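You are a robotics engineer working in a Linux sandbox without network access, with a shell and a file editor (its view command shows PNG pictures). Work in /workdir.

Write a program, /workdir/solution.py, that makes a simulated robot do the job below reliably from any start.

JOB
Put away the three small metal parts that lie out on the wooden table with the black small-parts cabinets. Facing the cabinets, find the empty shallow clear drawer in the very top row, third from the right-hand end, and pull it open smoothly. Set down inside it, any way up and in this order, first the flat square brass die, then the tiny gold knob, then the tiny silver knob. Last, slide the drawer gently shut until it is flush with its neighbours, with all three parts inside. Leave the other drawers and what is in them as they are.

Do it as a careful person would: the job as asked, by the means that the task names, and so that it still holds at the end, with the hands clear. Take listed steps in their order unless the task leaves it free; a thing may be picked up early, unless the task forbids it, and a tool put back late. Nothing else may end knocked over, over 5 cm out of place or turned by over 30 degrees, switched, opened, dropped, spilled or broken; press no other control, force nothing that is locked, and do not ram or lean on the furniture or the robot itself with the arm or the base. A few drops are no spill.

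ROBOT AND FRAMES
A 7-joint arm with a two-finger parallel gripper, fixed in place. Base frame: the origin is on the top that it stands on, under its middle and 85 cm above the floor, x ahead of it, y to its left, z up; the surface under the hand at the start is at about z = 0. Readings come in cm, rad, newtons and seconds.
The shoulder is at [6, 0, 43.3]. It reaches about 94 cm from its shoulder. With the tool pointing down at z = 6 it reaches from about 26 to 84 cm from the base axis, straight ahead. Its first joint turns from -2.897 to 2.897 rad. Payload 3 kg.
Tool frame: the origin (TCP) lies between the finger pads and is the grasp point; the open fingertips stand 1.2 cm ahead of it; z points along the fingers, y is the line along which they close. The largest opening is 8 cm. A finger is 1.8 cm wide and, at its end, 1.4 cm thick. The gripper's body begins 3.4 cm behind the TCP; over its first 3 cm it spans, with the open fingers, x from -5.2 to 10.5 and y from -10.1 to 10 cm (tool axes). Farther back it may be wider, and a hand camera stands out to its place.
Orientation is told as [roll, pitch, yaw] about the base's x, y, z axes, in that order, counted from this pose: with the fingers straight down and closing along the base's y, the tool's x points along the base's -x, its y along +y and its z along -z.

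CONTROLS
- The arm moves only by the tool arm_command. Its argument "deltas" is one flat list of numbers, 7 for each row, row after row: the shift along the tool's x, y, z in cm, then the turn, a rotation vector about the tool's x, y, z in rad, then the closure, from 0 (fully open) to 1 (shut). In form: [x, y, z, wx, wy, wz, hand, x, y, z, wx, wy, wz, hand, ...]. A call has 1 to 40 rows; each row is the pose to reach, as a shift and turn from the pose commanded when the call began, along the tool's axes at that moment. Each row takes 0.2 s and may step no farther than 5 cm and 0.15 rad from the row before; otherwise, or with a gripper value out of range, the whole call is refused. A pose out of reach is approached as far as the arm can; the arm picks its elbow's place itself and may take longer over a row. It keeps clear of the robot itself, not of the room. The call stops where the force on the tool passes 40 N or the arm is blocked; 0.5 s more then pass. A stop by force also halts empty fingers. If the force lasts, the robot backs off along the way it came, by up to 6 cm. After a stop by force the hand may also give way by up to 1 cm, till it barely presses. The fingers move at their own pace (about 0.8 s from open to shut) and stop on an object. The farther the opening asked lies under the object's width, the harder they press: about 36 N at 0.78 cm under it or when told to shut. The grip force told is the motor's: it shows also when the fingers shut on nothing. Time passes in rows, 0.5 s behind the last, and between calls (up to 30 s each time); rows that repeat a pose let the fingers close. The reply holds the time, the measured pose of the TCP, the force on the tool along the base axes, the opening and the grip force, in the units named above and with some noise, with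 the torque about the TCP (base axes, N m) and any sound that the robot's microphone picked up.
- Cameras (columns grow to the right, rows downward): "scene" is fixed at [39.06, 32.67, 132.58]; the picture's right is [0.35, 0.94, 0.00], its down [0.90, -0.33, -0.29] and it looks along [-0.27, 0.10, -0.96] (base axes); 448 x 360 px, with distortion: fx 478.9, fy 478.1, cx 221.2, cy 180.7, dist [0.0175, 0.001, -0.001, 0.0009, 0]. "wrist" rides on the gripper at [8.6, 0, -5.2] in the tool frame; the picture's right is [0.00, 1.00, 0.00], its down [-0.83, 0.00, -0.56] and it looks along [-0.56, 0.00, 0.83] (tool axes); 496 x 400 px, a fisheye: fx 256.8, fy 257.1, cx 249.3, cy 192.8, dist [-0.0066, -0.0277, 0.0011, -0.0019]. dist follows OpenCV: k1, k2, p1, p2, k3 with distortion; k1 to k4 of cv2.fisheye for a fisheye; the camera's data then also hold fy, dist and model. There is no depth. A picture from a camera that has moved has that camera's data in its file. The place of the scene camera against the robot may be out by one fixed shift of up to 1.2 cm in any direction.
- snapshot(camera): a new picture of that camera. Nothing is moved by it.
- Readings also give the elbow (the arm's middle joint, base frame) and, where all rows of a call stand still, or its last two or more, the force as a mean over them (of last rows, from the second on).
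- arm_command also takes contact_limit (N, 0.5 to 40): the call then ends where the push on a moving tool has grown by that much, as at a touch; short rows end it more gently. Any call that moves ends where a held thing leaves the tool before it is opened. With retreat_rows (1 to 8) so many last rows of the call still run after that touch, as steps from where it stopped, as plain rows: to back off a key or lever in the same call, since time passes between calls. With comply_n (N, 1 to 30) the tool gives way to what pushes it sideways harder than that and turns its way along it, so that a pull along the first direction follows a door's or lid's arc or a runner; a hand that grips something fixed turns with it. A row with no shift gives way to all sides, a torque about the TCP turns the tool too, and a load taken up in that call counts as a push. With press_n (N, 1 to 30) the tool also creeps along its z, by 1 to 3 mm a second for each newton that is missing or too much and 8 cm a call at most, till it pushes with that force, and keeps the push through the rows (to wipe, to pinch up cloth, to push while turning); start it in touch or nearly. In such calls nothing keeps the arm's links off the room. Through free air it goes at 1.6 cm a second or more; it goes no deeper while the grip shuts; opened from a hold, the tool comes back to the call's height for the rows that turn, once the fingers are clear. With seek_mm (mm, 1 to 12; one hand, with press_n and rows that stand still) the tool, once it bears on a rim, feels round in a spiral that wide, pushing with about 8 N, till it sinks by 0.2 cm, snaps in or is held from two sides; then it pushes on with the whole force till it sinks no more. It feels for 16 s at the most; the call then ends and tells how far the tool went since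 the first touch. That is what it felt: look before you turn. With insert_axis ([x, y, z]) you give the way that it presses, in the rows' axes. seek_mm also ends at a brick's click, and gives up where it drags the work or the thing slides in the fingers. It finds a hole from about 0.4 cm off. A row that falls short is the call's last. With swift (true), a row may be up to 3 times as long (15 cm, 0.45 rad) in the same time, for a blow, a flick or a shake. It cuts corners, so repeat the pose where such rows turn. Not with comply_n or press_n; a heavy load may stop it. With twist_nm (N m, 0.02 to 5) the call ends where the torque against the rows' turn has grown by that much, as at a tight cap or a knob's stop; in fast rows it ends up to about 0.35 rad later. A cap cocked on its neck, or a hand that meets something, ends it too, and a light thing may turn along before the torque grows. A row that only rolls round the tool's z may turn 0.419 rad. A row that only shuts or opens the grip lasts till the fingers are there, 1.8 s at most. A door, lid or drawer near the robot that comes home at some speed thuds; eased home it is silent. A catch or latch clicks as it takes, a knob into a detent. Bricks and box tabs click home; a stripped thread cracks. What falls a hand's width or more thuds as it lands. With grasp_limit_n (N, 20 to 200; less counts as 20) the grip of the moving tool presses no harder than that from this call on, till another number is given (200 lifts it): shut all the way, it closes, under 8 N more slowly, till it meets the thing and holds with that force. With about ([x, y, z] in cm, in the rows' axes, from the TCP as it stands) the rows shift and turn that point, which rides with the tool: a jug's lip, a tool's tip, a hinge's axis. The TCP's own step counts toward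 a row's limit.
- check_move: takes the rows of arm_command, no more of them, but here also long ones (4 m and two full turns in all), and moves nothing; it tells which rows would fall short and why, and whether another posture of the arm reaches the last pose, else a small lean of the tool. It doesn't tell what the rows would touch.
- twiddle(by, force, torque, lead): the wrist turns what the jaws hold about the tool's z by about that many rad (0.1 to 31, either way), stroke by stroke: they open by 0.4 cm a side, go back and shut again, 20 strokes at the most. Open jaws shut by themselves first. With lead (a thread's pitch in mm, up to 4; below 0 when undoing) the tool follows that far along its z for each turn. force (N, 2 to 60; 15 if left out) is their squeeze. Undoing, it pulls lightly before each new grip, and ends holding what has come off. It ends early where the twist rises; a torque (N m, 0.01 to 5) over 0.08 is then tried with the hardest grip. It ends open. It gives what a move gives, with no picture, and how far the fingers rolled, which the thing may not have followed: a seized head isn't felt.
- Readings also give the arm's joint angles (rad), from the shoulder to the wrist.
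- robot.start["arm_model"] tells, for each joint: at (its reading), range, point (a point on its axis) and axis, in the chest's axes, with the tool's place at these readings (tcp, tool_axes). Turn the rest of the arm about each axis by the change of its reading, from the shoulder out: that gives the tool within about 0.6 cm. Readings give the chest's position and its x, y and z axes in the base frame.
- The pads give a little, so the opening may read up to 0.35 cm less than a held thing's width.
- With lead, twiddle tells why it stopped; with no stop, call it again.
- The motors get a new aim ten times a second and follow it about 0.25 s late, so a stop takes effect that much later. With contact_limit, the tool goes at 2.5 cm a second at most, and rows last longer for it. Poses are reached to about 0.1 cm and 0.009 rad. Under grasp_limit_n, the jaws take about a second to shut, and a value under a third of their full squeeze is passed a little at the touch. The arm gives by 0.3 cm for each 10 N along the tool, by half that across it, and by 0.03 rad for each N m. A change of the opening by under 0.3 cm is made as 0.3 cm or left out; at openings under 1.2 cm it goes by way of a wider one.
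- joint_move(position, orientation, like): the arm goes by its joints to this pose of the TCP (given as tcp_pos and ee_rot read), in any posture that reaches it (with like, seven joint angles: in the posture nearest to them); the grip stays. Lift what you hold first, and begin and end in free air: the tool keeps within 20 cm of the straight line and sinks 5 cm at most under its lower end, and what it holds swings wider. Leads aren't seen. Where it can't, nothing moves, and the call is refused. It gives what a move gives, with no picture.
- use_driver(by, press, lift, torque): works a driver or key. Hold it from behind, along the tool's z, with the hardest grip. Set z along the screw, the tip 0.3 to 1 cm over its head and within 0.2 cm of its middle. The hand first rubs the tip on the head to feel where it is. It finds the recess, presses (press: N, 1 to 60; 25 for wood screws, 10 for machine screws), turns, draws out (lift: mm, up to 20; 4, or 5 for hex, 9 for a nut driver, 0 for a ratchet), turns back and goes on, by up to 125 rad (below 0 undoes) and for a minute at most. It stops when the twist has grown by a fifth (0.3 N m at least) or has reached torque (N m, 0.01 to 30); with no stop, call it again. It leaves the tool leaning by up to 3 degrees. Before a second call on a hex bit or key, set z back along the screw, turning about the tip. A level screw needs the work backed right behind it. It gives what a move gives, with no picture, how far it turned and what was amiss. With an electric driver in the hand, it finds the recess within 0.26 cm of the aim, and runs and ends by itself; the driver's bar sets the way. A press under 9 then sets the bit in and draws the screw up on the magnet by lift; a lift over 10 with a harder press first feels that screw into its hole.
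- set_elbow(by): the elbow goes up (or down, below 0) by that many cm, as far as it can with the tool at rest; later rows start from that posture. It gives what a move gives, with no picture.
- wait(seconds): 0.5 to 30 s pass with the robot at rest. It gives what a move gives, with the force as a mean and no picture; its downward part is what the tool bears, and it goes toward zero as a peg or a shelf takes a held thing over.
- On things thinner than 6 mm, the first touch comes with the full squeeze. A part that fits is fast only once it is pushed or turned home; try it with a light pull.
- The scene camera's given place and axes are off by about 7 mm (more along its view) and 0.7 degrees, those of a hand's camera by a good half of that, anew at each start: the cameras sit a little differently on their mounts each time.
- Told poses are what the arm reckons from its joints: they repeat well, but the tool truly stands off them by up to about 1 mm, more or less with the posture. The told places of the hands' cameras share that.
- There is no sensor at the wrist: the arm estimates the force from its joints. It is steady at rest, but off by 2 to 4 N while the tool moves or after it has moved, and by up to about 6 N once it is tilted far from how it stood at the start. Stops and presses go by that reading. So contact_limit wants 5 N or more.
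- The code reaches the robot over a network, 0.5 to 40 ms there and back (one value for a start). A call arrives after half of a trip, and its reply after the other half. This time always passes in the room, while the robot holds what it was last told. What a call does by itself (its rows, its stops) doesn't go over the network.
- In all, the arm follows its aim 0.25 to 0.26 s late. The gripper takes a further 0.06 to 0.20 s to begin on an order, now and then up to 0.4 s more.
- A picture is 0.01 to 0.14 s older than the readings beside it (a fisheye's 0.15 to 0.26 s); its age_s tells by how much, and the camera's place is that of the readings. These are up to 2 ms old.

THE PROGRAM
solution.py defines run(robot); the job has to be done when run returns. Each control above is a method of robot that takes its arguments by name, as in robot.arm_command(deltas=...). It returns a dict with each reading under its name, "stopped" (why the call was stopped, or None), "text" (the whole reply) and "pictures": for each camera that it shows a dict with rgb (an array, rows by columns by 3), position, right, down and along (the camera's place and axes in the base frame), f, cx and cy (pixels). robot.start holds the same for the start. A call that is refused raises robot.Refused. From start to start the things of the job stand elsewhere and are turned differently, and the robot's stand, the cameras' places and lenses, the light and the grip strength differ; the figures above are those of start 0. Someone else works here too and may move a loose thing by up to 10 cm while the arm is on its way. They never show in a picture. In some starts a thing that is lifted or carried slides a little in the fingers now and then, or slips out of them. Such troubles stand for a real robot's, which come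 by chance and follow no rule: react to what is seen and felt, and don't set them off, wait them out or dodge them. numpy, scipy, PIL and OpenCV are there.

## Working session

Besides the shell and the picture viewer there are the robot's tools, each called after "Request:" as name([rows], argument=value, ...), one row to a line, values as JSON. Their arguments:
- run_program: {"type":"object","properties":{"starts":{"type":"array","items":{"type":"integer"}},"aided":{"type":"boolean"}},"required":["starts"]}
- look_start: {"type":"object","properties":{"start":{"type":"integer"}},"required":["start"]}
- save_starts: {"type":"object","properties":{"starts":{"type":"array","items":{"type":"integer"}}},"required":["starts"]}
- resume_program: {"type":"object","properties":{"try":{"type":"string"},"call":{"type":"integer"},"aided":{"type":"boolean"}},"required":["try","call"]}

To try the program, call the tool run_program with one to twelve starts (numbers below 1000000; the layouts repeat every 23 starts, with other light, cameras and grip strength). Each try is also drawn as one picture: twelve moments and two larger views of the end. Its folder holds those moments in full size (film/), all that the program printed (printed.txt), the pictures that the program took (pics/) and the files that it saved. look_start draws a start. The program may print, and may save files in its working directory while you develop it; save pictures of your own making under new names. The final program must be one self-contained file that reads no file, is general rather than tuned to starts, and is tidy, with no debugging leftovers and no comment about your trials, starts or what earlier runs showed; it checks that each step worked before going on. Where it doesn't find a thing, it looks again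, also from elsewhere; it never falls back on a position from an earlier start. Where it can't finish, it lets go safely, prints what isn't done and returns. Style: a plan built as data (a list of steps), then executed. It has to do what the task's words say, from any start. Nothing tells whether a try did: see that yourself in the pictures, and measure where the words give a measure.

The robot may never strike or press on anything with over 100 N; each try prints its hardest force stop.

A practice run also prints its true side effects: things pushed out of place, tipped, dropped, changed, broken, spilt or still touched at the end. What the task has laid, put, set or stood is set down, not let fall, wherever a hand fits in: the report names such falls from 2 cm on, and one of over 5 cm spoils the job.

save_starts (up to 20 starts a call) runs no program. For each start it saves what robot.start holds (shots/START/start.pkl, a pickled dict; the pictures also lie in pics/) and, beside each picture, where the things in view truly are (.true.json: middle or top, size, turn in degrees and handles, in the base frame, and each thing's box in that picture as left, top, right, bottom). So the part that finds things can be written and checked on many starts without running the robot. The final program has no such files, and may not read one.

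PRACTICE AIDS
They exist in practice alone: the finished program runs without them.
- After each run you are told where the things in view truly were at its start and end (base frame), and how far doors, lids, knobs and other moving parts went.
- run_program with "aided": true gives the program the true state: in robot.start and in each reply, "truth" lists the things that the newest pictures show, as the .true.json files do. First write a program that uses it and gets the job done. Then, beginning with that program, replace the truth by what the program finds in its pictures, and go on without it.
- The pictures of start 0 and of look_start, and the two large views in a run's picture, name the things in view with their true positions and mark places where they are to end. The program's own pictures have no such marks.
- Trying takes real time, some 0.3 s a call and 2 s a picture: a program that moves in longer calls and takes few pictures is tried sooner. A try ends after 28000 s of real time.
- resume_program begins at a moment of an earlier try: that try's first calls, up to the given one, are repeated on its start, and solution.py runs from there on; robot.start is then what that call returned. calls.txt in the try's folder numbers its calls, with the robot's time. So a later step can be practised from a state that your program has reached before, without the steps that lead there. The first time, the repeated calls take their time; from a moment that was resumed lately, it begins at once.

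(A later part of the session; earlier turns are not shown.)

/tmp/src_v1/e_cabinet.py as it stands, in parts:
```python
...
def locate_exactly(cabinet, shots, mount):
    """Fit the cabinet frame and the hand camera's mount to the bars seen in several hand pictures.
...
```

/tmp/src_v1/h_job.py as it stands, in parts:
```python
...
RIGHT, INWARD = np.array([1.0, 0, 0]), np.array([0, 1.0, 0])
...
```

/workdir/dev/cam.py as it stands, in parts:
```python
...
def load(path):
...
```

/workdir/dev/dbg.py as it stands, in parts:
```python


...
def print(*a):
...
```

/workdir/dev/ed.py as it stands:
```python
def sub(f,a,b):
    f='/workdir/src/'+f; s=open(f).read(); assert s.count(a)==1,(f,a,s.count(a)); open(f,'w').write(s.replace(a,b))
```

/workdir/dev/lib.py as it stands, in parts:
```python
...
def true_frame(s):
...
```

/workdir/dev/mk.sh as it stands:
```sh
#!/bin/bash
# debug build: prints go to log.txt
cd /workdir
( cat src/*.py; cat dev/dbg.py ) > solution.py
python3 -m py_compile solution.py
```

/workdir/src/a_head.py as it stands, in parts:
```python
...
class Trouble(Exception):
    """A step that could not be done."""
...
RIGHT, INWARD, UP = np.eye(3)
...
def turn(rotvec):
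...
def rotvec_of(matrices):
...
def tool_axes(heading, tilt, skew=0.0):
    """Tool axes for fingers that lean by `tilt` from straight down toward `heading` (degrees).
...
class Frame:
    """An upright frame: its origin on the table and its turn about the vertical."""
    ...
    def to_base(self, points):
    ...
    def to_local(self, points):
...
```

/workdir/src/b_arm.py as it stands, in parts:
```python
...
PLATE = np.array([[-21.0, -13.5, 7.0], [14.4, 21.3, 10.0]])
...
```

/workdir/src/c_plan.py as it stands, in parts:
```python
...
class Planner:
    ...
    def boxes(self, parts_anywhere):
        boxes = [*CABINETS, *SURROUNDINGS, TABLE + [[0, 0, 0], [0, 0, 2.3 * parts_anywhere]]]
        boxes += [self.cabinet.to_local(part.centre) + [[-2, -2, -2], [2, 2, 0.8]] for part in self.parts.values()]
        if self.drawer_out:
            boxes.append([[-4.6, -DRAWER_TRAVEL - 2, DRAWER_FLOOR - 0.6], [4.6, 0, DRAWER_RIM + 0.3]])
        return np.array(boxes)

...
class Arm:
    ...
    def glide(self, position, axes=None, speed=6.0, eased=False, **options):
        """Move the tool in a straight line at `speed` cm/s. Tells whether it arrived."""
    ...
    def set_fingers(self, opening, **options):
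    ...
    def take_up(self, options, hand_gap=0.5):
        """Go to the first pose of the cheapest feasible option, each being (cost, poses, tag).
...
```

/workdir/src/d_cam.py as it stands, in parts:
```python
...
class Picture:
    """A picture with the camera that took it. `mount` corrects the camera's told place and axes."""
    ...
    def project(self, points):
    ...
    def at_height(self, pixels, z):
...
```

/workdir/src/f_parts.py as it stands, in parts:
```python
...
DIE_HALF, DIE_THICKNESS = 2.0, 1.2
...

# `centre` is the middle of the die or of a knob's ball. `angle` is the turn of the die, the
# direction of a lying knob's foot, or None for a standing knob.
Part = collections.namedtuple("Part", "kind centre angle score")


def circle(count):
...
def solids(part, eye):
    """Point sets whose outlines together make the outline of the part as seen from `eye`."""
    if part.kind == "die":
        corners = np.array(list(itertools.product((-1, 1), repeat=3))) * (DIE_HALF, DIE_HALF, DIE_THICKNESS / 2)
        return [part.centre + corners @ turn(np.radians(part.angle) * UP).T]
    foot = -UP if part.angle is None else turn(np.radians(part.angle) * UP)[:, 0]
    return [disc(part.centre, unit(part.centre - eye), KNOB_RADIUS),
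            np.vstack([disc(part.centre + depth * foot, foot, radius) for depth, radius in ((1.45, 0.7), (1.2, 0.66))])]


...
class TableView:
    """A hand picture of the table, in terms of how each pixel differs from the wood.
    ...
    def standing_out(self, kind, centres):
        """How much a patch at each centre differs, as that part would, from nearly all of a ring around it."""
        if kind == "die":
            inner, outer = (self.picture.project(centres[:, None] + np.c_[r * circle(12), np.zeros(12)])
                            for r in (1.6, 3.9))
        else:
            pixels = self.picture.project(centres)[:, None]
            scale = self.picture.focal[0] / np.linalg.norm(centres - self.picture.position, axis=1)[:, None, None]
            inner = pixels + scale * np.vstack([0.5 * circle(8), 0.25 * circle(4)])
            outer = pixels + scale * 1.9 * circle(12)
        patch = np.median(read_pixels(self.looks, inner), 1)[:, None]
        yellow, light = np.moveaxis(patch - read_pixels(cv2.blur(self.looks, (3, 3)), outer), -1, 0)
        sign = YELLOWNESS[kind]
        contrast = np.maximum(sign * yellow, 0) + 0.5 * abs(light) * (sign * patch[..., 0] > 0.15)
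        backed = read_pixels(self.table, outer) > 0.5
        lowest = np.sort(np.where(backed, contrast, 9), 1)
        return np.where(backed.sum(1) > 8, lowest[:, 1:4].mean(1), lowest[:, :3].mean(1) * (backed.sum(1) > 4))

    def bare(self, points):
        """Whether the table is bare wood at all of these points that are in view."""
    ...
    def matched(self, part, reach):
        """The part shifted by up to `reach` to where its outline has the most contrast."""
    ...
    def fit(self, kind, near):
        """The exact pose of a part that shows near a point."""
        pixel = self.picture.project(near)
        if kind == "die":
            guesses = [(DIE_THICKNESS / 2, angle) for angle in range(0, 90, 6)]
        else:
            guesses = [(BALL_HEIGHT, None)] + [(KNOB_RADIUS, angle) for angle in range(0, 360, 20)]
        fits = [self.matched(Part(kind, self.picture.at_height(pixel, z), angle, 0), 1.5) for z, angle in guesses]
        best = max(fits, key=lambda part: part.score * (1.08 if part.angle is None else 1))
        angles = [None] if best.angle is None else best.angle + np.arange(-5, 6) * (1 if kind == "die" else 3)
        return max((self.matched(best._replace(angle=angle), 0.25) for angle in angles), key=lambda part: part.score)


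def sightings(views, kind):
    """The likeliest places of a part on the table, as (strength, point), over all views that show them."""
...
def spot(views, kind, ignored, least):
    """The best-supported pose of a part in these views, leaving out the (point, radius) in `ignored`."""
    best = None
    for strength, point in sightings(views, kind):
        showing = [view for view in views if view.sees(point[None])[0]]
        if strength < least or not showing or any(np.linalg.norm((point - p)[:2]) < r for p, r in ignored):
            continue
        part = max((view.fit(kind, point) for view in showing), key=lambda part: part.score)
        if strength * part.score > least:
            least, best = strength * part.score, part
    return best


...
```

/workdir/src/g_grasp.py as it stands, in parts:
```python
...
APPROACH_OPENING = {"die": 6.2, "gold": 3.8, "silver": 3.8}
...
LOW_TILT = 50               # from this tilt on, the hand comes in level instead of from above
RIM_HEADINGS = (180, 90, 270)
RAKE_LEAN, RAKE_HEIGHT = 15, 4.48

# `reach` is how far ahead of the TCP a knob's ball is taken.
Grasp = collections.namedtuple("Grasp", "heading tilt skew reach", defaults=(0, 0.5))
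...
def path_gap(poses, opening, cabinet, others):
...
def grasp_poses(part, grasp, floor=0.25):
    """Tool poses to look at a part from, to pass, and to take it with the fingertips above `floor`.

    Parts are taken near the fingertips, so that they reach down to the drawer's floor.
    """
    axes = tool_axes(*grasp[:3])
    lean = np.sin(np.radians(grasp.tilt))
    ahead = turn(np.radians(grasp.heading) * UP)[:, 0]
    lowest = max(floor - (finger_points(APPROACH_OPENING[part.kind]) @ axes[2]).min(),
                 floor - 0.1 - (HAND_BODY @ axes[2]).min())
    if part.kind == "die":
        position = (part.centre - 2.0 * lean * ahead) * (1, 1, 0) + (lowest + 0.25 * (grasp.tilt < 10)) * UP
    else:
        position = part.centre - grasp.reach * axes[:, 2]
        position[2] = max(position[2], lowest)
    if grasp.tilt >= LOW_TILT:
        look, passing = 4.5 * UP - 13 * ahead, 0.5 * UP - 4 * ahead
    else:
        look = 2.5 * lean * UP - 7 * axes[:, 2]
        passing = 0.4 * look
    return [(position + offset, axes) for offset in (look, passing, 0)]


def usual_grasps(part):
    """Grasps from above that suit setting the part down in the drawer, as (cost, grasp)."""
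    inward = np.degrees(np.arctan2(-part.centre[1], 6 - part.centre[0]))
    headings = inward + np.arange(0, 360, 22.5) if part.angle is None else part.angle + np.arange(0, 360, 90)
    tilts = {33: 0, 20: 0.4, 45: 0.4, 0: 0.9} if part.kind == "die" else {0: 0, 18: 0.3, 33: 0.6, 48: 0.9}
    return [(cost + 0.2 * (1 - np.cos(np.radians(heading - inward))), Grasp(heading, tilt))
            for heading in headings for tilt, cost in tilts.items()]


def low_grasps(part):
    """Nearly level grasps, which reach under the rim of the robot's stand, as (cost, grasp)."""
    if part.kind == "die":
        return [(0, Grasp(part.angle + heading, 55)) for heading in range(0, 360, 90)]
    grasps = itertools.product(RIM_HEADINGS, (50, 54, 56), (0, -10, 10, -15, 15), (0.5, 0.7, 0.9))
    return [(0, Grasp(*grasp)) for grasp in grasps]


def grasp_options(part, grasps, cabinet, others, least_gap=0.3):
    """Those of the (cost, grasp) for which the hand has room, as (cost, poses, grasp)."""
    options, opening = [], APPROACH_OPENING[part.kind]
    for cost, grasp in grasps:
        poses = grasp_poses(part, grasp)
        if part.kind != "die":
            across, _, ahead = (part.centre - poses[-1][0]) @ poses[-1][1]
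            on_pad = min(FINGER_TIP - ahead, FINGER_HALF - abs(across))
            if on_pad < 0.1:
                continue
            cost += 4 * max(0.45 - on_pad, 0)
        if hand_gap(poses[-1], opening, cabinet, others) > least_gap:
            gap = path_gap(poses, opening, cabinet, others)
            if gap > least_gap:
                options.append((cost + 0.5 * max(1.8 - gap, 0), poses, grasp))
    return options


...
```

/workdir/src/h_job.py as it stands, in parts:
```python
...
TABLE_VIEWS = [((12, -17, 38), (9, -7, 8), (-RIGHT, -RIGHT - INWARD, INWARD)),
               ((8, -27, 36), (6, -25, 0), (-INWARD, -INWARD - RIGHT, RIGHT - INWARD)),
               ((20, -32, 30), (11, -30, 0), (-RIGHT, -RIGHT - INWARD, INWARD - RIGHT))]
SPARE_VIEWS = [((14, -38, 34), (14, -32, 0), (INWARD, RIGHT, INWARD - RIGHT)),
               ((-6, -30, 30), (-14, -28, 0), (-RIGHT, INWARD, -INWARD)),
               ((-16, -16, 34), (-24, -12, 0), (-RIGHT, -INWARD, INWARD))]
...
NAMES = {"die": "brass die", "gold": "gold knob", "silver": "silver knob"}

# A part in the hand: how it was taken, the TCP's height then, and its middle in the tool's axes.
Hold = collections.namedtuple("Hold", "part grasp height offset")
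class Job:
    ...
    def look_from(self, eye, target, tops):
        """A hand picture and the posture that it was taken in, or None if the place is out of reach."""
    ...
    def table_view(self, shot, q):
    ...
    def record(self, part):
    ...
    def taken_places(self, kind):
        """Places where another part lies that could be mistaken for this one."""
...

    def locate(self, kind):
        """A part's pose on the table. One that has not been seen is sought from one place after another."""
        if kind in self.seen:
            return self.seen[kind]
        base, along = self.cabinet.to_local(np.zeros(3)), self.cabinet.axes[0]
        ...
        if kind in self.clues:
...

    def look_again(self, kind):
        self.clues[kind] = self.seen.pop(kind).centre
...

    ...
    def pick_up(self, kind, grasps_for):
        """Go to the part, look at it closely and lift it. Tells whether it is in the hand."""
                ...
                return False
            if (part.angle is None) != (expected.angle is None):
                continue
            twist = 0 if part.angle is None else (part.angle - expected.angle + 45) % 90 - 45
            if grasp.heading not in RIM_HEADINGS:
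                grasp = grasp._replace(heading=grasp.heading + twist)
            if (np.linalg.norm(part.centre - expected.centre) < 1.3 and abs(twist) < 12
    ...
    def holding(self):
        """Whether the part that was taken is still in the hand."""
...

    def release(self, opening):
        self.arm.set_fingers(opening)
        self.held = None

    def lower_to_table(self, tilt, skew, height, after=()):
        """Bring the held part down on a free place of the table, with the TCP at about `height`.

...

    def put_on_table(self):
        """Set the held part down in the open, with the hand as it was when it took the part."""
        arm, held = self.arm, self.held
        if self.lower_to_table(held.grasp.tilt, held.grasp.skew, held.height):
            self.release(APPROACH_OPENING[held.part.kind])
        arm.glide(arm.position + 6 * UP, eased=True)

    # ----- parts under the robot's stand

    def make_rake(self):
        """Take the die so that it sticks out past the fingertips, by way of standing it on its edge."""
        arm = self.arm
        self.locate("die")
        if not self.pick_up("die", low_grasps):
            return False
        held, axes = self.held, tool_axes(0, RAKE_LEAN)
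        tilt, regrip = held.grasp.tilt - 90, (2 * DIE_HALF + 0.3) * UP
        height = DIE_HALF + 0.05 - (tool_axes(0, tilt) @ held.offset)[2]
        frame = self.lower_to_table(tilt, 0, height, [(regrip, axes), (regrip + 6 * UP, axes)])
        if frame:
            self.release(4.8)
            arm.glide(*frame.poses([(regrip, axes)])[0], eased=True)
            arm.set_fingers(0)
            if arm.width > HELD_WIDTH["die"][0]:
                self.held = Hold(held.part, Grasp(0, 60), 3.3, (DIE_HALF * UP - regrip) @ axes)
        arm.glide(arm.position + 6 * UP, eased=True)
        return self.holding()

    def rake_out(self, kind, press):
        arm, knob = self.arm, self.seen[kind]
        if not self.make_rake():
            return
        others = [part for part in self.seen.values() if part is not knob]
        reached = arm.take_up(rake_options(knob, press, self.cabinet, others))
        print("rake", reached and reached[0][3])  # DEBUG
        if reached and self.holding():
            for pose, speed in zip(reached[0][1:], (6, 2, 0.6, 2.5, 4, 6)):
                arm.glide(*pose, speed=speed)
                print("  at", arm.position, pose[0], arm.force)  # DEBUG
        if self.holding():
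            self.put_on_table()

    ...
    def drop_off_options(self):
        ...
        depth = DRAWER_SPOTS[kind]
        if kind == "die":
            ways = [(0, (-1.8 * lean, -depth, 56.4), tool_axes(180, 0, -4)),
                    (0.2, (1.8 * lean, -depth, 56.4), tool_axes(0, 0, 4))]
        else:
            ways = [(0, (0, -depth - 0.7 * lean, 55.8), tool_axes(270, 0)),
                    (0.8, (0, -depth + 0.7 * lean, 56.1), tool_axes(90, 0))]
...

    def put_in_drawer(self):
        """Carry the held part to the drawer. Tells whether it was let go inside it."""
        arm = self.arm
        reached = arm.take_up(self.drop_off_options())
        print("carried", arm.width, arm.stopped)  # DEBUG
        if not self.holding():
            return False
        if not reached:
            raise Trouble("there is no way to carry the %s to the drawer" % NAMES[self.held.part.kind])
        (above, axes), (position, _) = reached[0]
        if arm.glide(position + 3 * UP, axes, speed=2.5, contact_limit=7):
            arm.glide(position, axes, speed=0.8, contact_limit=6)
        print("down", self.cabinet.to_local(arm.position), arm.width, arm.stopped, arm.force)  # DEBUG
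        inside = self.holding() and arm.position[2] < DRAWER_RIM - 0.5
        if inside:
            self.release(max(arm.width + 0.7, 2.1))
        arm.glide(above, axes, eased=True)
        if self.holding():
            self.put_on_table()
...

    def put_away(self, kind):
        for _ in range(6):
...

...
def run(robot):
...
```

View /tmp/s.png

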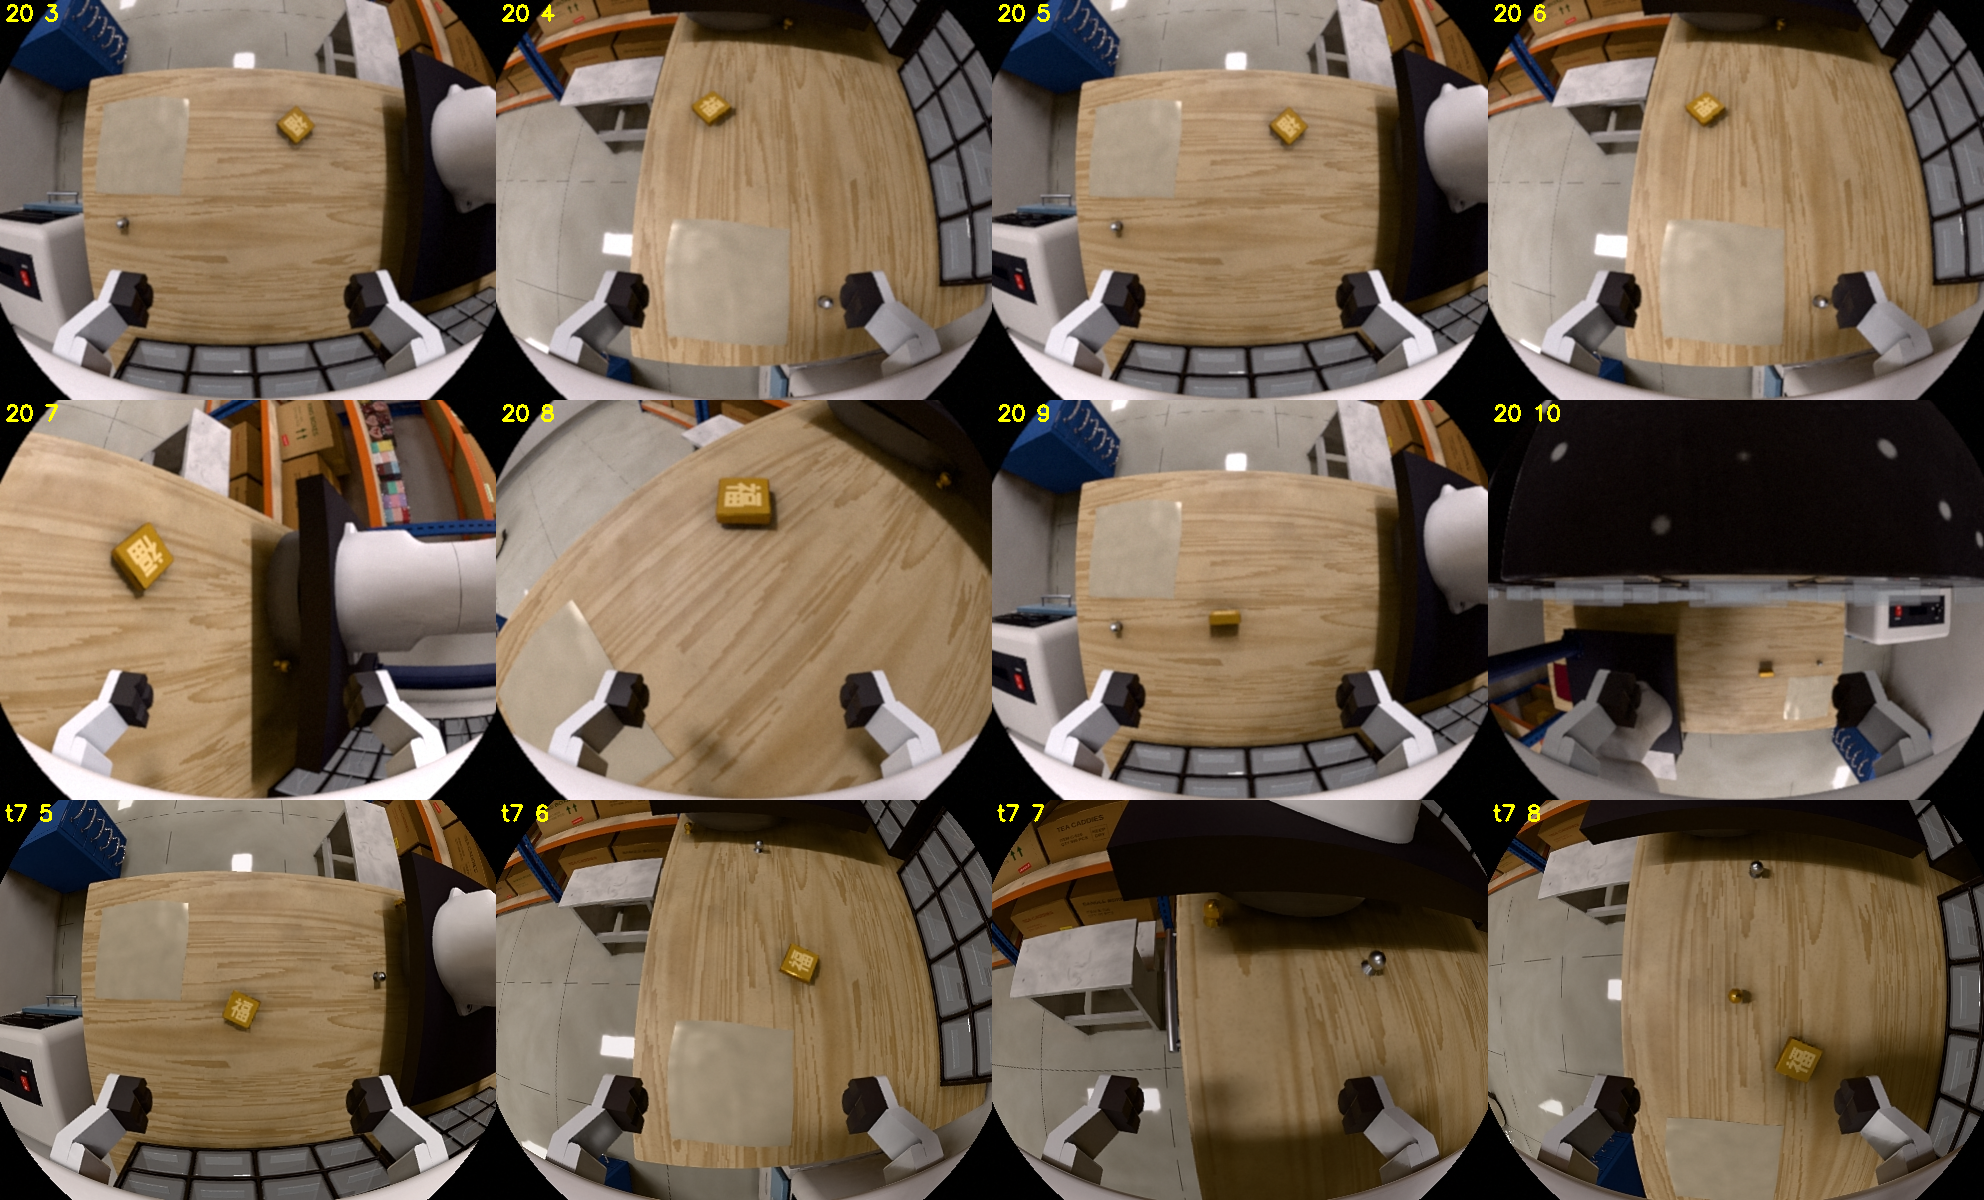

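```bash
cd /workdir; python3 - <<'E'
import sys; sys.path.insert(0,'dev')
from ed import sub
sub('f_parts.py','''# `centre` is the middle of the die or of a knob's ball. `angle` is the turn of the die, the
# direction of a lying knob's foot, or None for a standing knob.
Part = collections.namedtuple("Part", "kind centre angle score")
''','''# `centre` is the middle of the die or of a knob's ball. `angle` is the direction of a level
# side of the die, the direction of a lying knob's foot, or None for a standing knob.
Part = collections.namedtuple("Part", "kind centre angle score")


def on_edge(part):
    return part.kind == "die" and part.centre[2] > DIE_THICKNESS
''')
sub('f_parts.py','''        corners = np.array(list(itertools.product((-1, 1), repeat=3))) * (DIE_HALF, DIE_HALF, DIE_THICKNESS / 2)
''','''        sides = (DIE_HALF, DIE_THICKNESS / 2, DIE_HALF) if on_edge(part) else (DIE_HALF, DIE_HALF, DIE_THICKNESS / 2)
        corners = np.array(list(itertools.product((-1, 1), repeat=3))) * sides
''')
sub('f_parts.py','''            inner, outer = (self.picture.project(centres[:, None] + np.c_[r * circle(12), np.zeros(12)])
                            for r in (1.6, 3.9))
''','''            inner, outer = (self.picture.project(centres[:, None] + np.c_[r * circle(12), np.zeros(12)])
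                            for r in (0.7, 3.9))
''')
sub('f_parts.py','''            guesses = [(DIE_THICKNESS / 2, angle) for angle in range(0, 90, 6)]
''','''            guesses = ([(DIE_THICKNESS / 2, angle) for angle in range(0, 90, 6)]
                       + [(DIE_HALF, angle) for angle in range(0, 180, 9)])
''')
E
cat > /tmp/t3.py <<'E'
import sys,time; sys.path.insert(0,'/workdir/dev')
from lib import *
S=pickle.load(open('runs/026_start20/shots.pkl','rb'))
F=Frame(30.02,32.09,0); m=np.array([0.04,-0.09,0.74,0,0,0]); F,m,n=locate_exactly(F,[s[0] for s in S[:5]],m)
for i,(shot,q,w,l) in enumerate(S[2:],2):
    v=TableView(Picture(shot,m),q,F)
    si=sightings([v],'die')
    p=spot([v],'die',[],0.1)
    print(i,np.array(shot['position']),[(round(s,2),tuple(np.round(x[:2]).astype(int).tolist())) for s,x in si[:3]],p and (p.centre,p.angle,round(p.score,2)))
E
python3 /tmp/t3.py
```

```text
2 [41.65 15.57 38.06] [(np.float64(0.83), (29, -1)), (np.float64(0.66), (29, -3)), (np.float64(0.45), (32, -1))] (array([29.18, -2.1 ,  0.6 ]), np.int64(46), np.float32(0.76))
3 [37.75  5.39 36.07] [(np.float64(1.11), (30, -1)), (np.float64(1.03), (28, -2)), (np.float64(0.82), (14, -5))] (array([29.26, -2.25,  0.6 ]), np.int64(45), np.float32(0.83))
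4 [49.8   0.59 30.09] [(np.float64(1.13), (31, -2)), (np.float64(1.01), (29, -4)), (np.float64(0.88), (28, -2))] (array([29.17, -2.21,  0.6 ]), np.int64(44), np.float32(0.77))
5 [37.74  5.07 36.03] [(np.float64(1.12), (30, -1)), (np.float64(1.04), (28, -2)), (np.float64(0.81), (30, -3))] (array([29.28, -2.25,  0.6 ]), np.int64(44), np.float32(0.84))
6 [49.87  0.23 30.07] [(np.float64(1.09), (31, -2)), (np.float64(1.01), (29, -4)), (np.float64(0.89), (28, -2))] (array([29.19, -2.22,  0.6 ]), np.int64(44), np.float32(0.76))
7 [39.77  1.99 19.1 ] [(np.float64(1.3), (30, -3)), (np.float64(1.3), (29, -1)), (np.float64(0.99), (32, -1))] (array([29.3 , -2.19,  0.6 ]), np.int64(44), np.float32(0.83))
8 [38.96  7.71 16.42] [(np.float64(1.3), (29, -1)), (np.float64(1.19), (32, -1)), (np.float64(1.04), (30, -3))] (array([29.22, -2.17,  0.6 ]), np.int64(45), np.float32(0.83))
9 [37.73  5.09 36.05] [(np.float64(1.16), (38, 10)), (np.float64(1.1), (39, 12)), (np.float64(0.79), (14, -4))] (array([38.03, 10.  ,  2.  ]), np.int64(2), np.float32(0.68))
10 [29.84 31.06 71.57] [(np.float64(0.0), (-38, -11)), (np.float64(0.0), (-38, -11)), (np.float64(0.0), (-38, -11))] None
11 [29.95 18.59 68.74] [(np.float64(0.0), (-38, -11)), (np.float64(0.0), (-38, -11)), (np.float64(0.0), (-38, -11))] None
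12 [37.84  8.8  28.05] [(np.float64(1.2), (39, 11)), (np.float64(0.69), (13, -4)), (np.float64(0.59), (36, 10))] (array([38.06, 10.08,  2.  ]), np.int64(0), np.float32(0.74))
13 [37.93  5.12 36.  ] [(np.float64(1.16), (39, 10)), (np.float64(0.67), (36, 10)), (np.float64(0.36), (12, -4))] (array([38.06,  9.97,  2.  ]), np.int64(1), np.float32(0.76))
14 [50.03  0.24 30.05] [(np.float64(1.13), (39, 11)), (np.float64(1.05), (36, 11)), (np.float64(0.54), (13, -5))] (array([38.04, 10.08,  2.  ]), np.int64(1), np.float32(0.71))
15 [39.81  2.05 19.13] [(np.float64(0.67), (9, 10)), (np.float64(0.61), (14, -5)), (np.float64(0.43), (15, -3))] (array([12.11,  9.01,  2.  ]), np.int64(164), np.float32(0.35))
16 [33.92 15.97 15.04] [(np.float64(0.55), (9, 10)), (np.float64(0.23), (18, 15)), (np.float64(0.21), (23, 30))] (array([7.07, 9.74, 2.  ]), np.int64(6), np.float32(0.47))
17 [44.13 -5.81 34.08] [(np.float64(0.93), (38, 11)), (np.float64(0.58), (36, 11)), (np.float64(0.44), (41, 11))] (array([38.11, 10.11,  2.  ]), np.int64(2), np.float32(0.58))
18 [23.97  2.17 30.04] [(np.float64(0.26), (13, 28)), (np.float64(0.19), (31, 9)), (np.float64(0.16), (32, 6))] None
19 [42.01 15.23 38.1 ] [(np.float64(1.12), (39, 10)), (np.float64(0.92), (36, 10)), (np.float64(0.41), (39, 12))] (array([38.03,  9.92,  2.  ]), np.int64(1), np.float32(0.74))
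20 [38.31 10.97 18.06] [(np.float64(1.3), (39, 10)), (np.float64(1.3), (37, 10)), (np.float64(0.45), (37, 12))] (array([38.08, 10.05,  2.  ]), np.int64(1), np.float32(0.86))
21 [37.69 11.07 28.02] [(np.float64(1.28), (38, 10)), (np.float64(0.89), (40, 10)), (np.float64(0.63), (38, 12))] (array([38.05, 10.02,  2.  ]), np.int64(2), np.float32(0.8))
22 [37.92  5.16 36.05] [(np.float64(1.16), (38, 10)), (np.float64(0.51), (40, 12)), (np.float64(0.34), (13, -5))] (array([38.09,  9.97,  2.  ]), np.int64(2), np.float32(0.77))
23 [49.93  0.26 30.07] [(np.float64(1.11), (39, 11)), (np.float64(1.06), (36, 11)), (np.float64(0.44), (13, -5))] (array([38.02, 10.06,  2.  ]), np.int64(1), np.float32(0.73))
24 [37.24  9.85 18.08] [(np.float64(1.3), (37, 10)), (np.float64(1.19), (40, 10)), (np.float64(0.57), (38, 12))] (array([38.06, 10.04,  2.  ]), np.int64(2), np.float32(0.85))
25 [36.72 10.01 28.02] [(np.float64(1.28), (38, 10)), (np.float64(0.91), (40, 10)), (np.float64(0.47), (13, -4))] (array([38.05, 10.06,  2.  ]), np.int64(2), np.float32(0.82))
26 [37.85  5.17 36.03] [(np.float64(1.16), (38, 10)), (np.float64(0.82), (40, 10)), (np.float64(0.35), (39, 13))] (array([38.08,  9.97,  2.  ]), np.int64(1), np.float32(0.76))
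27 [50.05  0.24 30.11] [(np.float64(1.09), (39, 11)), (np.float64(1.0), (36, 11)), (np.float64(0.44), (13, -5))] (array([38.  , 10.06,  2.  ]), np.int64(2), np.float32(0.72))
28 [39.8   2.04 19.11] [(np.float64(0.66), (13, -5)), (np.float64(0.63), (8, 10)), (np.float64(0.46), (15, -4))] (array([12.01, -4.73,  0.6 ]), np.int64(6), np.float32(0.39))
29 [33.85 15.9  15.03] [(np.float64(0.46), (9, 10)), (np.float64(0.25), (25, 30)), (np.float64(0.24), (23, 18))] (array([ 7.59, 11.38,  0.6 ]), np.int64(25), np.float32(0.35))
30 [44.09 -5.86 34.08] [(np.float64(0.97), (39, 11)), (np.float64(0.87), (37, 11)), (np.float64(0.41), (13, -5))] (array([38.13, 10.12,  2.  ]), np.int64(3), np.float32(0.62))
31 [23.99  2.28 30.04] [(np.float64(0.29), (13, 29)), (np.float64(0.19), (31, 9)), (np.float64(0.14), (29, 8))] (array([12.17, 29.63,  2.  ]), np.int64(86), np.float32(0.36))
32 [41.96 15.27 38.07] [(np.float64(1.12), (38, 10)), (np.float64(0.57), (36, 10)), (np.float64(0.43), (40, 12))] (array([38.  ,  9.98,  2.  ]), np.int64(2), np.float32(0.75))
33 [37.88  5.23 36.04] [(np.float64(1.16), (38, 10)), (np.float64(0.53), (40, 12)), (np.float64(0.33), (36, 11))] (array([38.1, 10. ,  2. ]), np.int64(2), np.float32(0.78))
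34 [49.98  0.21 30.12] [(np.float64(1.12), (39, 11)), (np.float64(1.04), (36, 11)), (np.float64(0.46), (9, 10))] (array([38.04, 10.04,  2.  ]), np.int64(2), np.float32(0.72))
35 [37.19  9.92 18.06] [(np.float64(1.29), (37, 10)), (np.float64(1.16), (40, 10)), (np.float64(0.54), (38, 12))] (array([38.02, 10.06,  2.  ]), np.int64(2), np.float32(0.86))
36 [36.68  9.93 28.01] [(np.float64(1.21), (38, 10)), (np.float64(0.57), (40, 12)), (np.float64(0.48), (13, -5))] (array([38.03, 10.06,  2.  ]), np.int64(2), np.float32(0.8))
37 [37.86  5.21 36.06] [(np.float64(1.16), (38, 10)), (np.float64(0.82), (40, 11)), (np.float64(0.34), (38, 13))] (array([38.07,  9.98,  2.  ]), np.int64(2), np.float32(0.78))
38 [49.98  0.24 30.1 ] [(np.float64(1.12), (39, 11)), (np.float64(1.01), (36, 11)), (np.float64(0.46), (13, -5))] (array([38.01, 10.07,  2.  ]), np.int64(2), np.float32(0.71))
39 [39.84  1.96 19.13] [(np.float64(0.66), (14, -5)), (np.float64(0.64), (9, 10)), (np.float64(0.45), (15, -3))] (array([ 7.43, 10.28,  2.  ]), np.int64(161), np.float32(0.46))
40 [33.87 15.94 15.04] [(np.float64(0.46), (9, 10)), (np.float64(0.23), (16, 28)), (np.float64(0.23), (23, 30))] (array([7.14, 9.87, 2.  ]), np.int64(6), np.float32(0.46))
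41 [44.06 -5.83 34.08] [(np.float64(0.95), (39, 11)), (np.float64(0.8), (36, 11)), (np.float64(0.43), (13, -5))] (array([38.14, 10.1 ,  2.  ]), np.int64(1), np.float32(0.59))
42 [24.02  2.17 30.06] [(np.float64(0.21), (13, 29)), (np.float64(0.15), (31, 9)), (np.float64(0.13), (22, 8))] None
43 [41.95 15.29 38.09] [(np.float64(1.12), (39, 10)), (np.float64(0.94), (36, 10)), (np.float64(0.37), (39, 12))] (array([38.  ,  9.98,  2.  ]), np.int64(3), np.float32(0.73))
44 [38.37 10.88 18.09] [(np.float64(1.3), (37, 10)), (np.float64(1.29), (39, 10)), (np.float64(0.51), (38, 12))] (array([38.06, 10.06,  2.  ]), np.int64(2), np.float32(0.84))
45 [37.69 11.01 28.01] [(np.float64(1.28), (38, 10)), (np.float64(0.93), (40, 10)), (np.float64(0.6), (39, 13))] (array([38.05, 10.02,  2.  ]), np.int64(2), np.float32(0.81))
46 [37.89  5.21 36.03] [(np.float64(1.16), (39, 10)), (np.float64(0.71), (36, 10)), (np.float64(0.35), (38, 13))] (array([38.07,  9.98,  2.  ]), np.int64(2), np.float32(0.77))
47 [50.    0.26 30.07] [(np.float64(1.1), (39, 11)), (np.float64(1.04), (36, 11)), (np.float64(0.49), (13, -5))] (array([38.04, 10.04,  2.  ]), np.int64(2), np.float32(0.71))
48 [39.81  2.04 19.16] [(np.float64(0.72), (8, 10)), (np.float64(0.68), (14, -5)), (np.float64(0.42), (15, -3))] (array([ 7.15, 10.15,  2.  ]), np.int64(167), np.float32(0.43))
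49 [33.89 15.92 15.06] [(np.float64(0.66), (9, 10)), (np.float64(0.26), (16, 28)), (np.float64(0.23), (18, 15))] (array([ 9.76, 10.53,  2.  ]), np.int64(11), np.float32(0.4))
50 [44.11 -5.85 34.02] [(np.float64(1.01), (39, 11)), (np.float64(0.95), (37, 11)), (np.float64(0.44), (13, -5))] (array([38.16, 10.09,  2.  ]), np.int64(4), np.float32(0.64))
51 [38.14 11.52 18.06] [(np.float64(1.3), (38, 10)), (np.float64(1.08), (40, 10)), (np.float64(0.68), (38, 12))] (array([38.03, 10.06,  2.  ]), np.int64(2), np.float32(0.78))
52 [38.15 11.18 28.04] [(np.float64(1.21), (39, 12)), (np.float64(0.88), (37, 13)), (np.float64(0.74), (36, 11))] (array([38.01, 11.11,  2.  ]), np.int64(0), np.float32(0.81))
53 [37.77  9.19 16.97] [(np.float64(1.3), (37, 11)), (np.float64(1.3), (40, 12)), (np.float64(1.13), (38, 14))] (array([38.01, 11.09,  2.  ]), np.int64(0), np.float32(0.76))
54 [38.18 12.96 28.04] [(np.float64(1.28), (38, 12)), (np.float64(0.81), (40, 14)), (np.float64(0.79), (14, -5))] (array([38.01, 11.07,  2.  ]), np.int64(-1), np.float32(0.84))
55 [37.85  8.89 17.  ] [(np.float64(1.3), (37, 11)), (np.float64(1.3), (40, 12)), (np.float64(0.97), (37, 14))] (array([38.01, 11.08,  2.  ]), np.int64(0), np.float32(0.78))
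56 [38.21 13.05 28.06] [(np.float64(1.28), (38, 12)), (np.float64(0.81), (14, -5)), (np.float64(0.8), (40, 14))] (array([37.99, 11.08,  2.  ]), np.int64(0), np.float32(0.85))
57 [37.74  8.83 16.94] [(np.float64(1.3), (37, 11)), (np.float64(1.3), (40, 11)), (np.float64(1.16), (38, 14))] (array([38.01, 11.06,  2.  ]), np.int64(0), np.float32(0.78))
```

```bash
cd /workdir; python3 - <<'E'
import sys; sys.path.insert(0,'dev')
from ed import sub
sub('f_parts.py','''        if kind == "die":
            inner, outer = (self.picture.project(centres[:, None] + np.c_[r * circle(12), np.zeros(12)])
                            for r in (0.7, 3.9))
        else:
''','''        if kind == "die":
            inner, outer = (self.picture.project(centres[:, None] + np.c_[ring, np.zeros(len(ring))])
                            for ring in (np.vstack([1.5 * circle(5), 0.6 * circle(7)]), 3.9 * circle(12)))
        else:
''')
sub('f_parts.py','''        fits = [self.matched(Part(kind, self.picture.at_height(pixel, z), angle, 0), 1.5) for z, angle in guesses]
''','''        fits = [self.matched(Part(kind, self.picture.at_height(pixel, z), angle, 0), 2.0 if kind == "die" else 1.5)
                for z, angle in guesses]
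''')
sub('f_parts.py','''        if strength * part.score > least:
''','''        if part.score > 0.5 and strength * part.score > least:
''')

s=open('src/h_job.py').read()
a=s.index('    def locate(self, kind):'); b=s.index('    def look_again(self, kind):')
s=s[:a]+'''    def peek(self, point, heading):
        """A place from which the hand camera sees a point under the stand's rim."""
        ahead = turn(np.radians(heading) * UP)[:, 0]
        eye, target = self.cabinet.to_local([point - 24 * ahead + 18.5 * UP, point - 13 * ahead])
        return eye, target, [ahead @ self.cabinet.axes]

    def lookouts(self, clue):
        """Places to seek a part from, beginning with a close look at the clue."""
        under_stand = [self.peek(np.array([x, y, 0]), heading)
                       for x, y, heading in ((9, 12, 180), (10, -5, 180), (2, -10, 90), (2, 17, 270))]
        places = TABLE_VIEWS[1:] + under_stand + SPARE_VIEWS + TABLE_VIEWS[:1]
        if clue is None:
            return places
        clue = clue * (1, 1, 0)
        depths = [PLATE[1, 0] - clue[0], clue[1] - PLATE[0, 1], PLATE[1, 1] - clue[1]]
        if min(depths) > -4:
            return [self.peek(clue, RIM_HEADINGS[np.argmin(depths)])] + places
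        x, y, _ = target = self.cabinet.to_local(clue)
        return [((x, min(y, -14), 28), target, (-RIGHT, -INWARD, INWARD))] + places

    def locate(self, kind):
        """A part's pose on the table. One that has not been seen is sought from one place after another."""
        if kind in self.seen:
            return self.seen[kind]
        if kind != "die" and not self.stowed:
            self.locate("die")  # or a corner of it might be taken for a knob
        self.arm.set_fingers(8)
        views = []
        for place in self.lookouts(self.clues.pop(kind, None)):
            look = self.look_from(*place)
            if look:
                views.append(self.table_view(*look))
                if self.record(spot(views[-1:], kind, self.taken_places(kind), 0.35)):
                    print("found", len(views), self.seen[kind])  # DEBUG
                    return self.seen[kind]
        if not views or not self.record(spot(views, kind, self.taken_places(kind), 0.15)):
            raise Trouble("the %s is nowhere in sight" % NAMES[kind])
        print("found faintly", self.seen[kind])  # DEBUG
        return self.seen[kind]

'''+s[b:]
a=s.index('    def lower_to_table(self'); b=s.index('    def rake_out(self')
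s=s[:a]+'''    def put_on_table(self):
        """Set the held part down on a free place in the open, the way that its hold tells."""
        arm, held = self.arm, self.held
        axes = tool_axes(0, held.grasp.tilt, held.grasp.skew)
        position = -axes @ held.offset * (1, 1, 0) + held.height * UP
        moves = [(position + lift * UP, axes) for lift in (6, 1.5, 0)]
        places = self.cabinet.to_base(list(itertools.product(range(-40, 24, 4), range(-30, -15, 4), [0])))
        places = [place for place in places if 30 < np.linalg.norm(place) < 60
                  and all(np.linalg.norm(place - part.centre) > 9 for part in self.seen.values())
                  and all(view.bare(place + np.c_[4 * circle(8), np.zeros(8)]) for view in self.overviews)]
        places.sort(key=lambda place: np.linalg.norm(place - arm.position))
        options = []
        for (rank, place), heading in itertools.product(enumerate(places[:12:2]), np.arange(8) * np.pi / 4):
            poses = Frame(*place[:2], heading).poses(moves)
            if path_gap(poses, 6, self.cabinet, self.seen.values()) > 1:
                twist = np.linalg.norm(rotvec_of(arm.axes.T @ poses[0][1]))
                options.append((0.4 * rank + 0.5 * twist, poses, place))
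        reached = arm.take_up(options)
        if not self.holding():
            return
        if not reached:
            raise Trouble("there is no free place on the table for the %s" % NAMES[held.part.kind])
        (above, near, down), self.clues[held.part.kind] = reached
        if arm.glide(*near, contact_limit=6):
            arm.glide(*down, speed=0.8, contact_limit=5)
        print("lowered", arm.position, down[0], arm.stopped)  # DEBUG
        self.release(APPROACH_OPENING[held.part.kind])
        arm.glide(*above, eased=True)

    # ----- parts under the robot's stand

    def make_rake(self):
        """Take the die so that it sticks out past the fingertips; for that it is first stood on its edge."""
        for _ in range(4):
            if on_edge(self.locate("die")):
                if self.pick_up("die", rake_grasps):
                    self.held = self.held._replace(grasp=Grasp(0, 60), height=3.3)
                    return True
            elif self.pick_up("die", low_grasps):
                tilt = self.held.grasp.tilt - 90
                height = DIE_HALF + 0.05 - (tool_axes(0, tilt) @ self.held.offset)[2]
                self.held = self.held._replace(grasp=Grasp(0, tilt), height=height)
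                self.put_on_table()
        return False

'''+s[b:]
open('src/h_job.py','w').write(s)
sub('h_job.py','''# A part in the hand: how it was taken, the TCP's height then, and its middle in the tool's axes.''',
'''# A part in the hand: the grasp and the TCP's height with which it rests on the table, and its
# middle in the tool's axes.''')
sub('h_job.py','''            if (part.angle is None) != (expected.angle is None):
                continue
''','''            if abs(part.centre[2] - expected.centre[2]) > 0.1:
                continue
''')
sub('h_job.py','''            if grasp.heading not in RIM_HEADINGS:
''','''            if kind == "die" or grasp.tilt < LOW_TILT:
''')
sub('h_job.py','''            ways = [(0, (-1.8 * lean, -depth, 56.4), tool_axes(180, 0, -4)),
                    (0.2, (1.8 * lean, -depth, 56.4), tool_axes(0, 0, 4))]
''','''            ways = [(0, (0, -depth, 56.4), tool_axes(180, 0, -4)), (0.2, (0, -depth, 56.4), tool_axes(0, 0, 4))]
''')
sub('g_grasp.py','''# `reach` is how far ahead of the TCP a knob's ball is taken.''','''# `reach` is how far from the TCP the middle of a knob's ball, or of the die on its edge, is held.''')
sub('g_grasp.py','''    if part.kind == "die":
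        position = (part.centre - 2.0''','''    if on_edge(part):
        position = part.centre + grasp.reach * UP
    elif part.kind == "die":
        position = (part.centre - 2.0''')
sub('g_grasp.py','''    inward = np.degrees(np.arctan2(-part.centre[1], 6 - part.centre[0]))
''','''    if on_edge(part):
        return [(0, Grasp(part.angle + side, tilt, 0, 1.5)) for side in (90, 270) for tilt in (25, 35)]
    inward = np.degrees(np.arctan2(-part.centre[1], 6 - part.centre[0]))
''')
sub('g_grasp.py','''def grasp_options(part''','''def rake_grasps(die):
    """Grasps by the top of the die on its edge."""
    return [(0, Grasp(die.angle + side, RAKE_LEAN, 0, DIE_HALF + 0.3)) for side in (90, 270)]


def grasp_options(part''')
sub('g_grasp.py','''        return [(0, Grasp(part.angle + heading, 55)) for heading in range(0, 360, 90)]
''','''        return [(0, Grasp(part.angle + side, 55)) for side in range(0, 360, 90) if not on_edge(part)]
''')
sub('c_plan.py','[[-2, -2, -2], [2, 2, 0.8]]','[[-2] * 3, [2] * 3]')
E
cat > dev/reg.py <<'E'
import sys,time; sys.path.insert(0,'/workdir/dev')
from lib import *
from multiprocessing import Pool
P=pickle.load(open('/workdir/dev/parts.pkl','rb')); P[20].insert(1,('k',[8.4,10.0,1.1],0))
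def one(run):
    S=pickle.load(open(f'/workdir/runs/{run}/shots.pkl','rb')); s=int(run.split('start')[1])%23
    F,m,n=locate_exactly(true_frame(s),[x[0] for x in S[:5]],np.zeros(6))
    V=[TableView(Picture(x[0],m),x[1],F) for x in S[2:5]]
    seen={}; out=run
    for k in NAMES:
        p=spot(V,k,[(q.centre,3.3 if o=='die' else 1.4) for o,q in seen.items()],0.3)
        if p:
            seen[k]=p; e=min(np.linalg.norm(p.centre[:2]-t[1][:2]) for t in P[s] if (t[0]=='brass die')==(k=='die'))
            out+=f' | {k} err {e:.2f} z {p.centre[2]:.2f} sc {p.score:.2f}'
        else: out+=f' | {k} none'
    return out
if __name__=='__main__':
    runs=[os.path.basename(d) for a in sys.argv[1:] for d in sorted(glob.glob(f'/workdir/runs/{a}*'))]
    with Pool(4) as p: print('\n'.join(p.map(one,runs)))
E
nproc; python3 dev/reg.py 014 015 026; python3 /tmp/t3.py | cut -d'[' -f1,4- | sed 's/np\.[a-z]*[0-9]*//g' | awk 'NR%3==0'
```

```text
2
014_start3 | die err 0.22 z 0.60 sc 0.85 | gold err 0.26 z 1.45 sc 0.89 | silver err 0.33 z 1.45 sc 0.68
015_start0 | die err 0.40 z 0.60 sc 0.87 | gold err 0.55 z 1.45 sc 0.80 | silver err 0.62 z 1.45 sc 0.60
015_start1 | die err 0.21 z 0.60 sc 0.81 | gold err 0.18 z 1.45 sc 0.86 | silver err 0.18 z 1.45 sc 0.80
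015_start12 | die err 0.22 z 0.60 sc 0.86 | gold err 0.26 z 1.45 sc 0.81 | silver err 0.04 z 1.45 sc 0.82
015_start18 | die err 0.16 z 0.60 sc 0.86 | gold err 0.21 z 1.45 sc 0.79 | silver err 0.05 z 1.45 sc 0.77
015_start9 | die err 0.38 z 0.60 sc 0.90 | gold err 0.37 z 1.45 sc 0.88 | silver err 0.18 z 1.45 sc 0.71
026_start20 | die err 0.13 z 0.60 sc 0.83 | gold err 1.05 z 0.75 sc 0.79 | silver err 0.29 z 1.45 sc 0.63
026_start6 | die err 0.18 z 0.60 sc 0.85 | gold err 0.21 z 1.45 sc 0.83 | silver err 0.41 z 1.45 sc 0.90
026_start7 | die err 0.20 z 0.60 sc 0.87 | gold err 0.25 z 1.45 sc 0.71 | silver err 0.15 z 1.45 sc 0.81
4 [29.16, -2.23,  0.6 ]), (45), (0.77))
7 [29.3 , -2.19,  0.6 ]), (44), (0.83))
10 
13 [38.08,  9.97,  2.  ]), (1), (0.76))
16 
19 [38.02,  9.94,  2.  ]), (1), (0.74))
22 [38.1 ,  9.97,  2.  ]), (1), (0.77))
25 [38.05, 10.06,  2.  ]), (2), (0.82))
28 
31 
34 [38.03, 10.04,  2.  ]), (1), (0.72))
37 [38.06,  9.98,  2.  ]), (2), (0.78))
40 
43 [38.02,  9.93,  2.  ]), (0), (0.73))
46 [38.06,  9.97,  2.  ]), (2), (0.77))
49 
52 [37.98, 11.11,  2.  ]), (1), (0.81))
55 [38.03, 11.09,  2.  ]), (0), (0.78))
```

```bash
cd /workdir; python3 - <<'E'
import sys; sys.path.insert(0,'dev')
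from ed import sub
sub('h_job.py','''    def release(self, opening):
        self.arm.set_fingers(opening)
        self.held = None
''','''    def lower(self, position, axes):
        """Take the held part down until it bears on something. A touch high up is tried again."""
        arm = self.arm
        arm.glide(position + 2.5 * UP, axes, speed=2.5, contact_limit=7)
        for _ in range(2):
            if self.holding() and arm.position[2] > position[2] + 1.2:
                arm.glide(position, axes, speed=0.8, contact_limit=6)
        print("lowered", arm.position - position, arm.width, arm.stopped)  # DEBUG

    def release(self, opening):
        self.arm.set_fingers(opening)
        self.held = None
''')
sub('h_job.py','''for lift in (6, 1.5, 0)]''','''for lift in (6, 0)]''')
sub('h_job.py','''        (above, near, down), self.clues[held.part.kind] = reached
        if arm.glide(*near, contact_limit=6):
            arm.glide(*down, speed=0.8, contact_limit=5)
        print("lowered", arm.position, down[0], arm.stopped)  # DEBUG
''','''        (above, down), self.clues[held.part.kind] = reached
        self.lower(*down)
''')
sub('h_job.py','''        """Carry the held part to the drawer. Tells whether it was let go inside it."""''','''        """Carry the held part to the drawer and set it down there."""''')
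s=open('src/h_job.py').read()
a=s.index('        print("carried"'); b=s.index('    def put_away(self')
s=s[:a]+'''        print("carried", arm.width, arm.stopped)  # DEBUG
        if not self.holding():
            return
        if not reached:
            raise Trouble("there is no way to carry the %s to the drawer" % NAMES[self.held.part.kind])
        above, down = reached[0]
        self.lower(*down)
        if not self.holding() or arm.position[2] < down[0][2] + 1.9:
            self.release(max(arm.width + 0.7, 2.1))
        arm.glide(*above, eased=True)
        if self.holding():
            self.put_on_table()

'''+s[b:]
open('src/h_job.py','w').write(s)
E
dev/mk.sh
```

```text
(no output)
```

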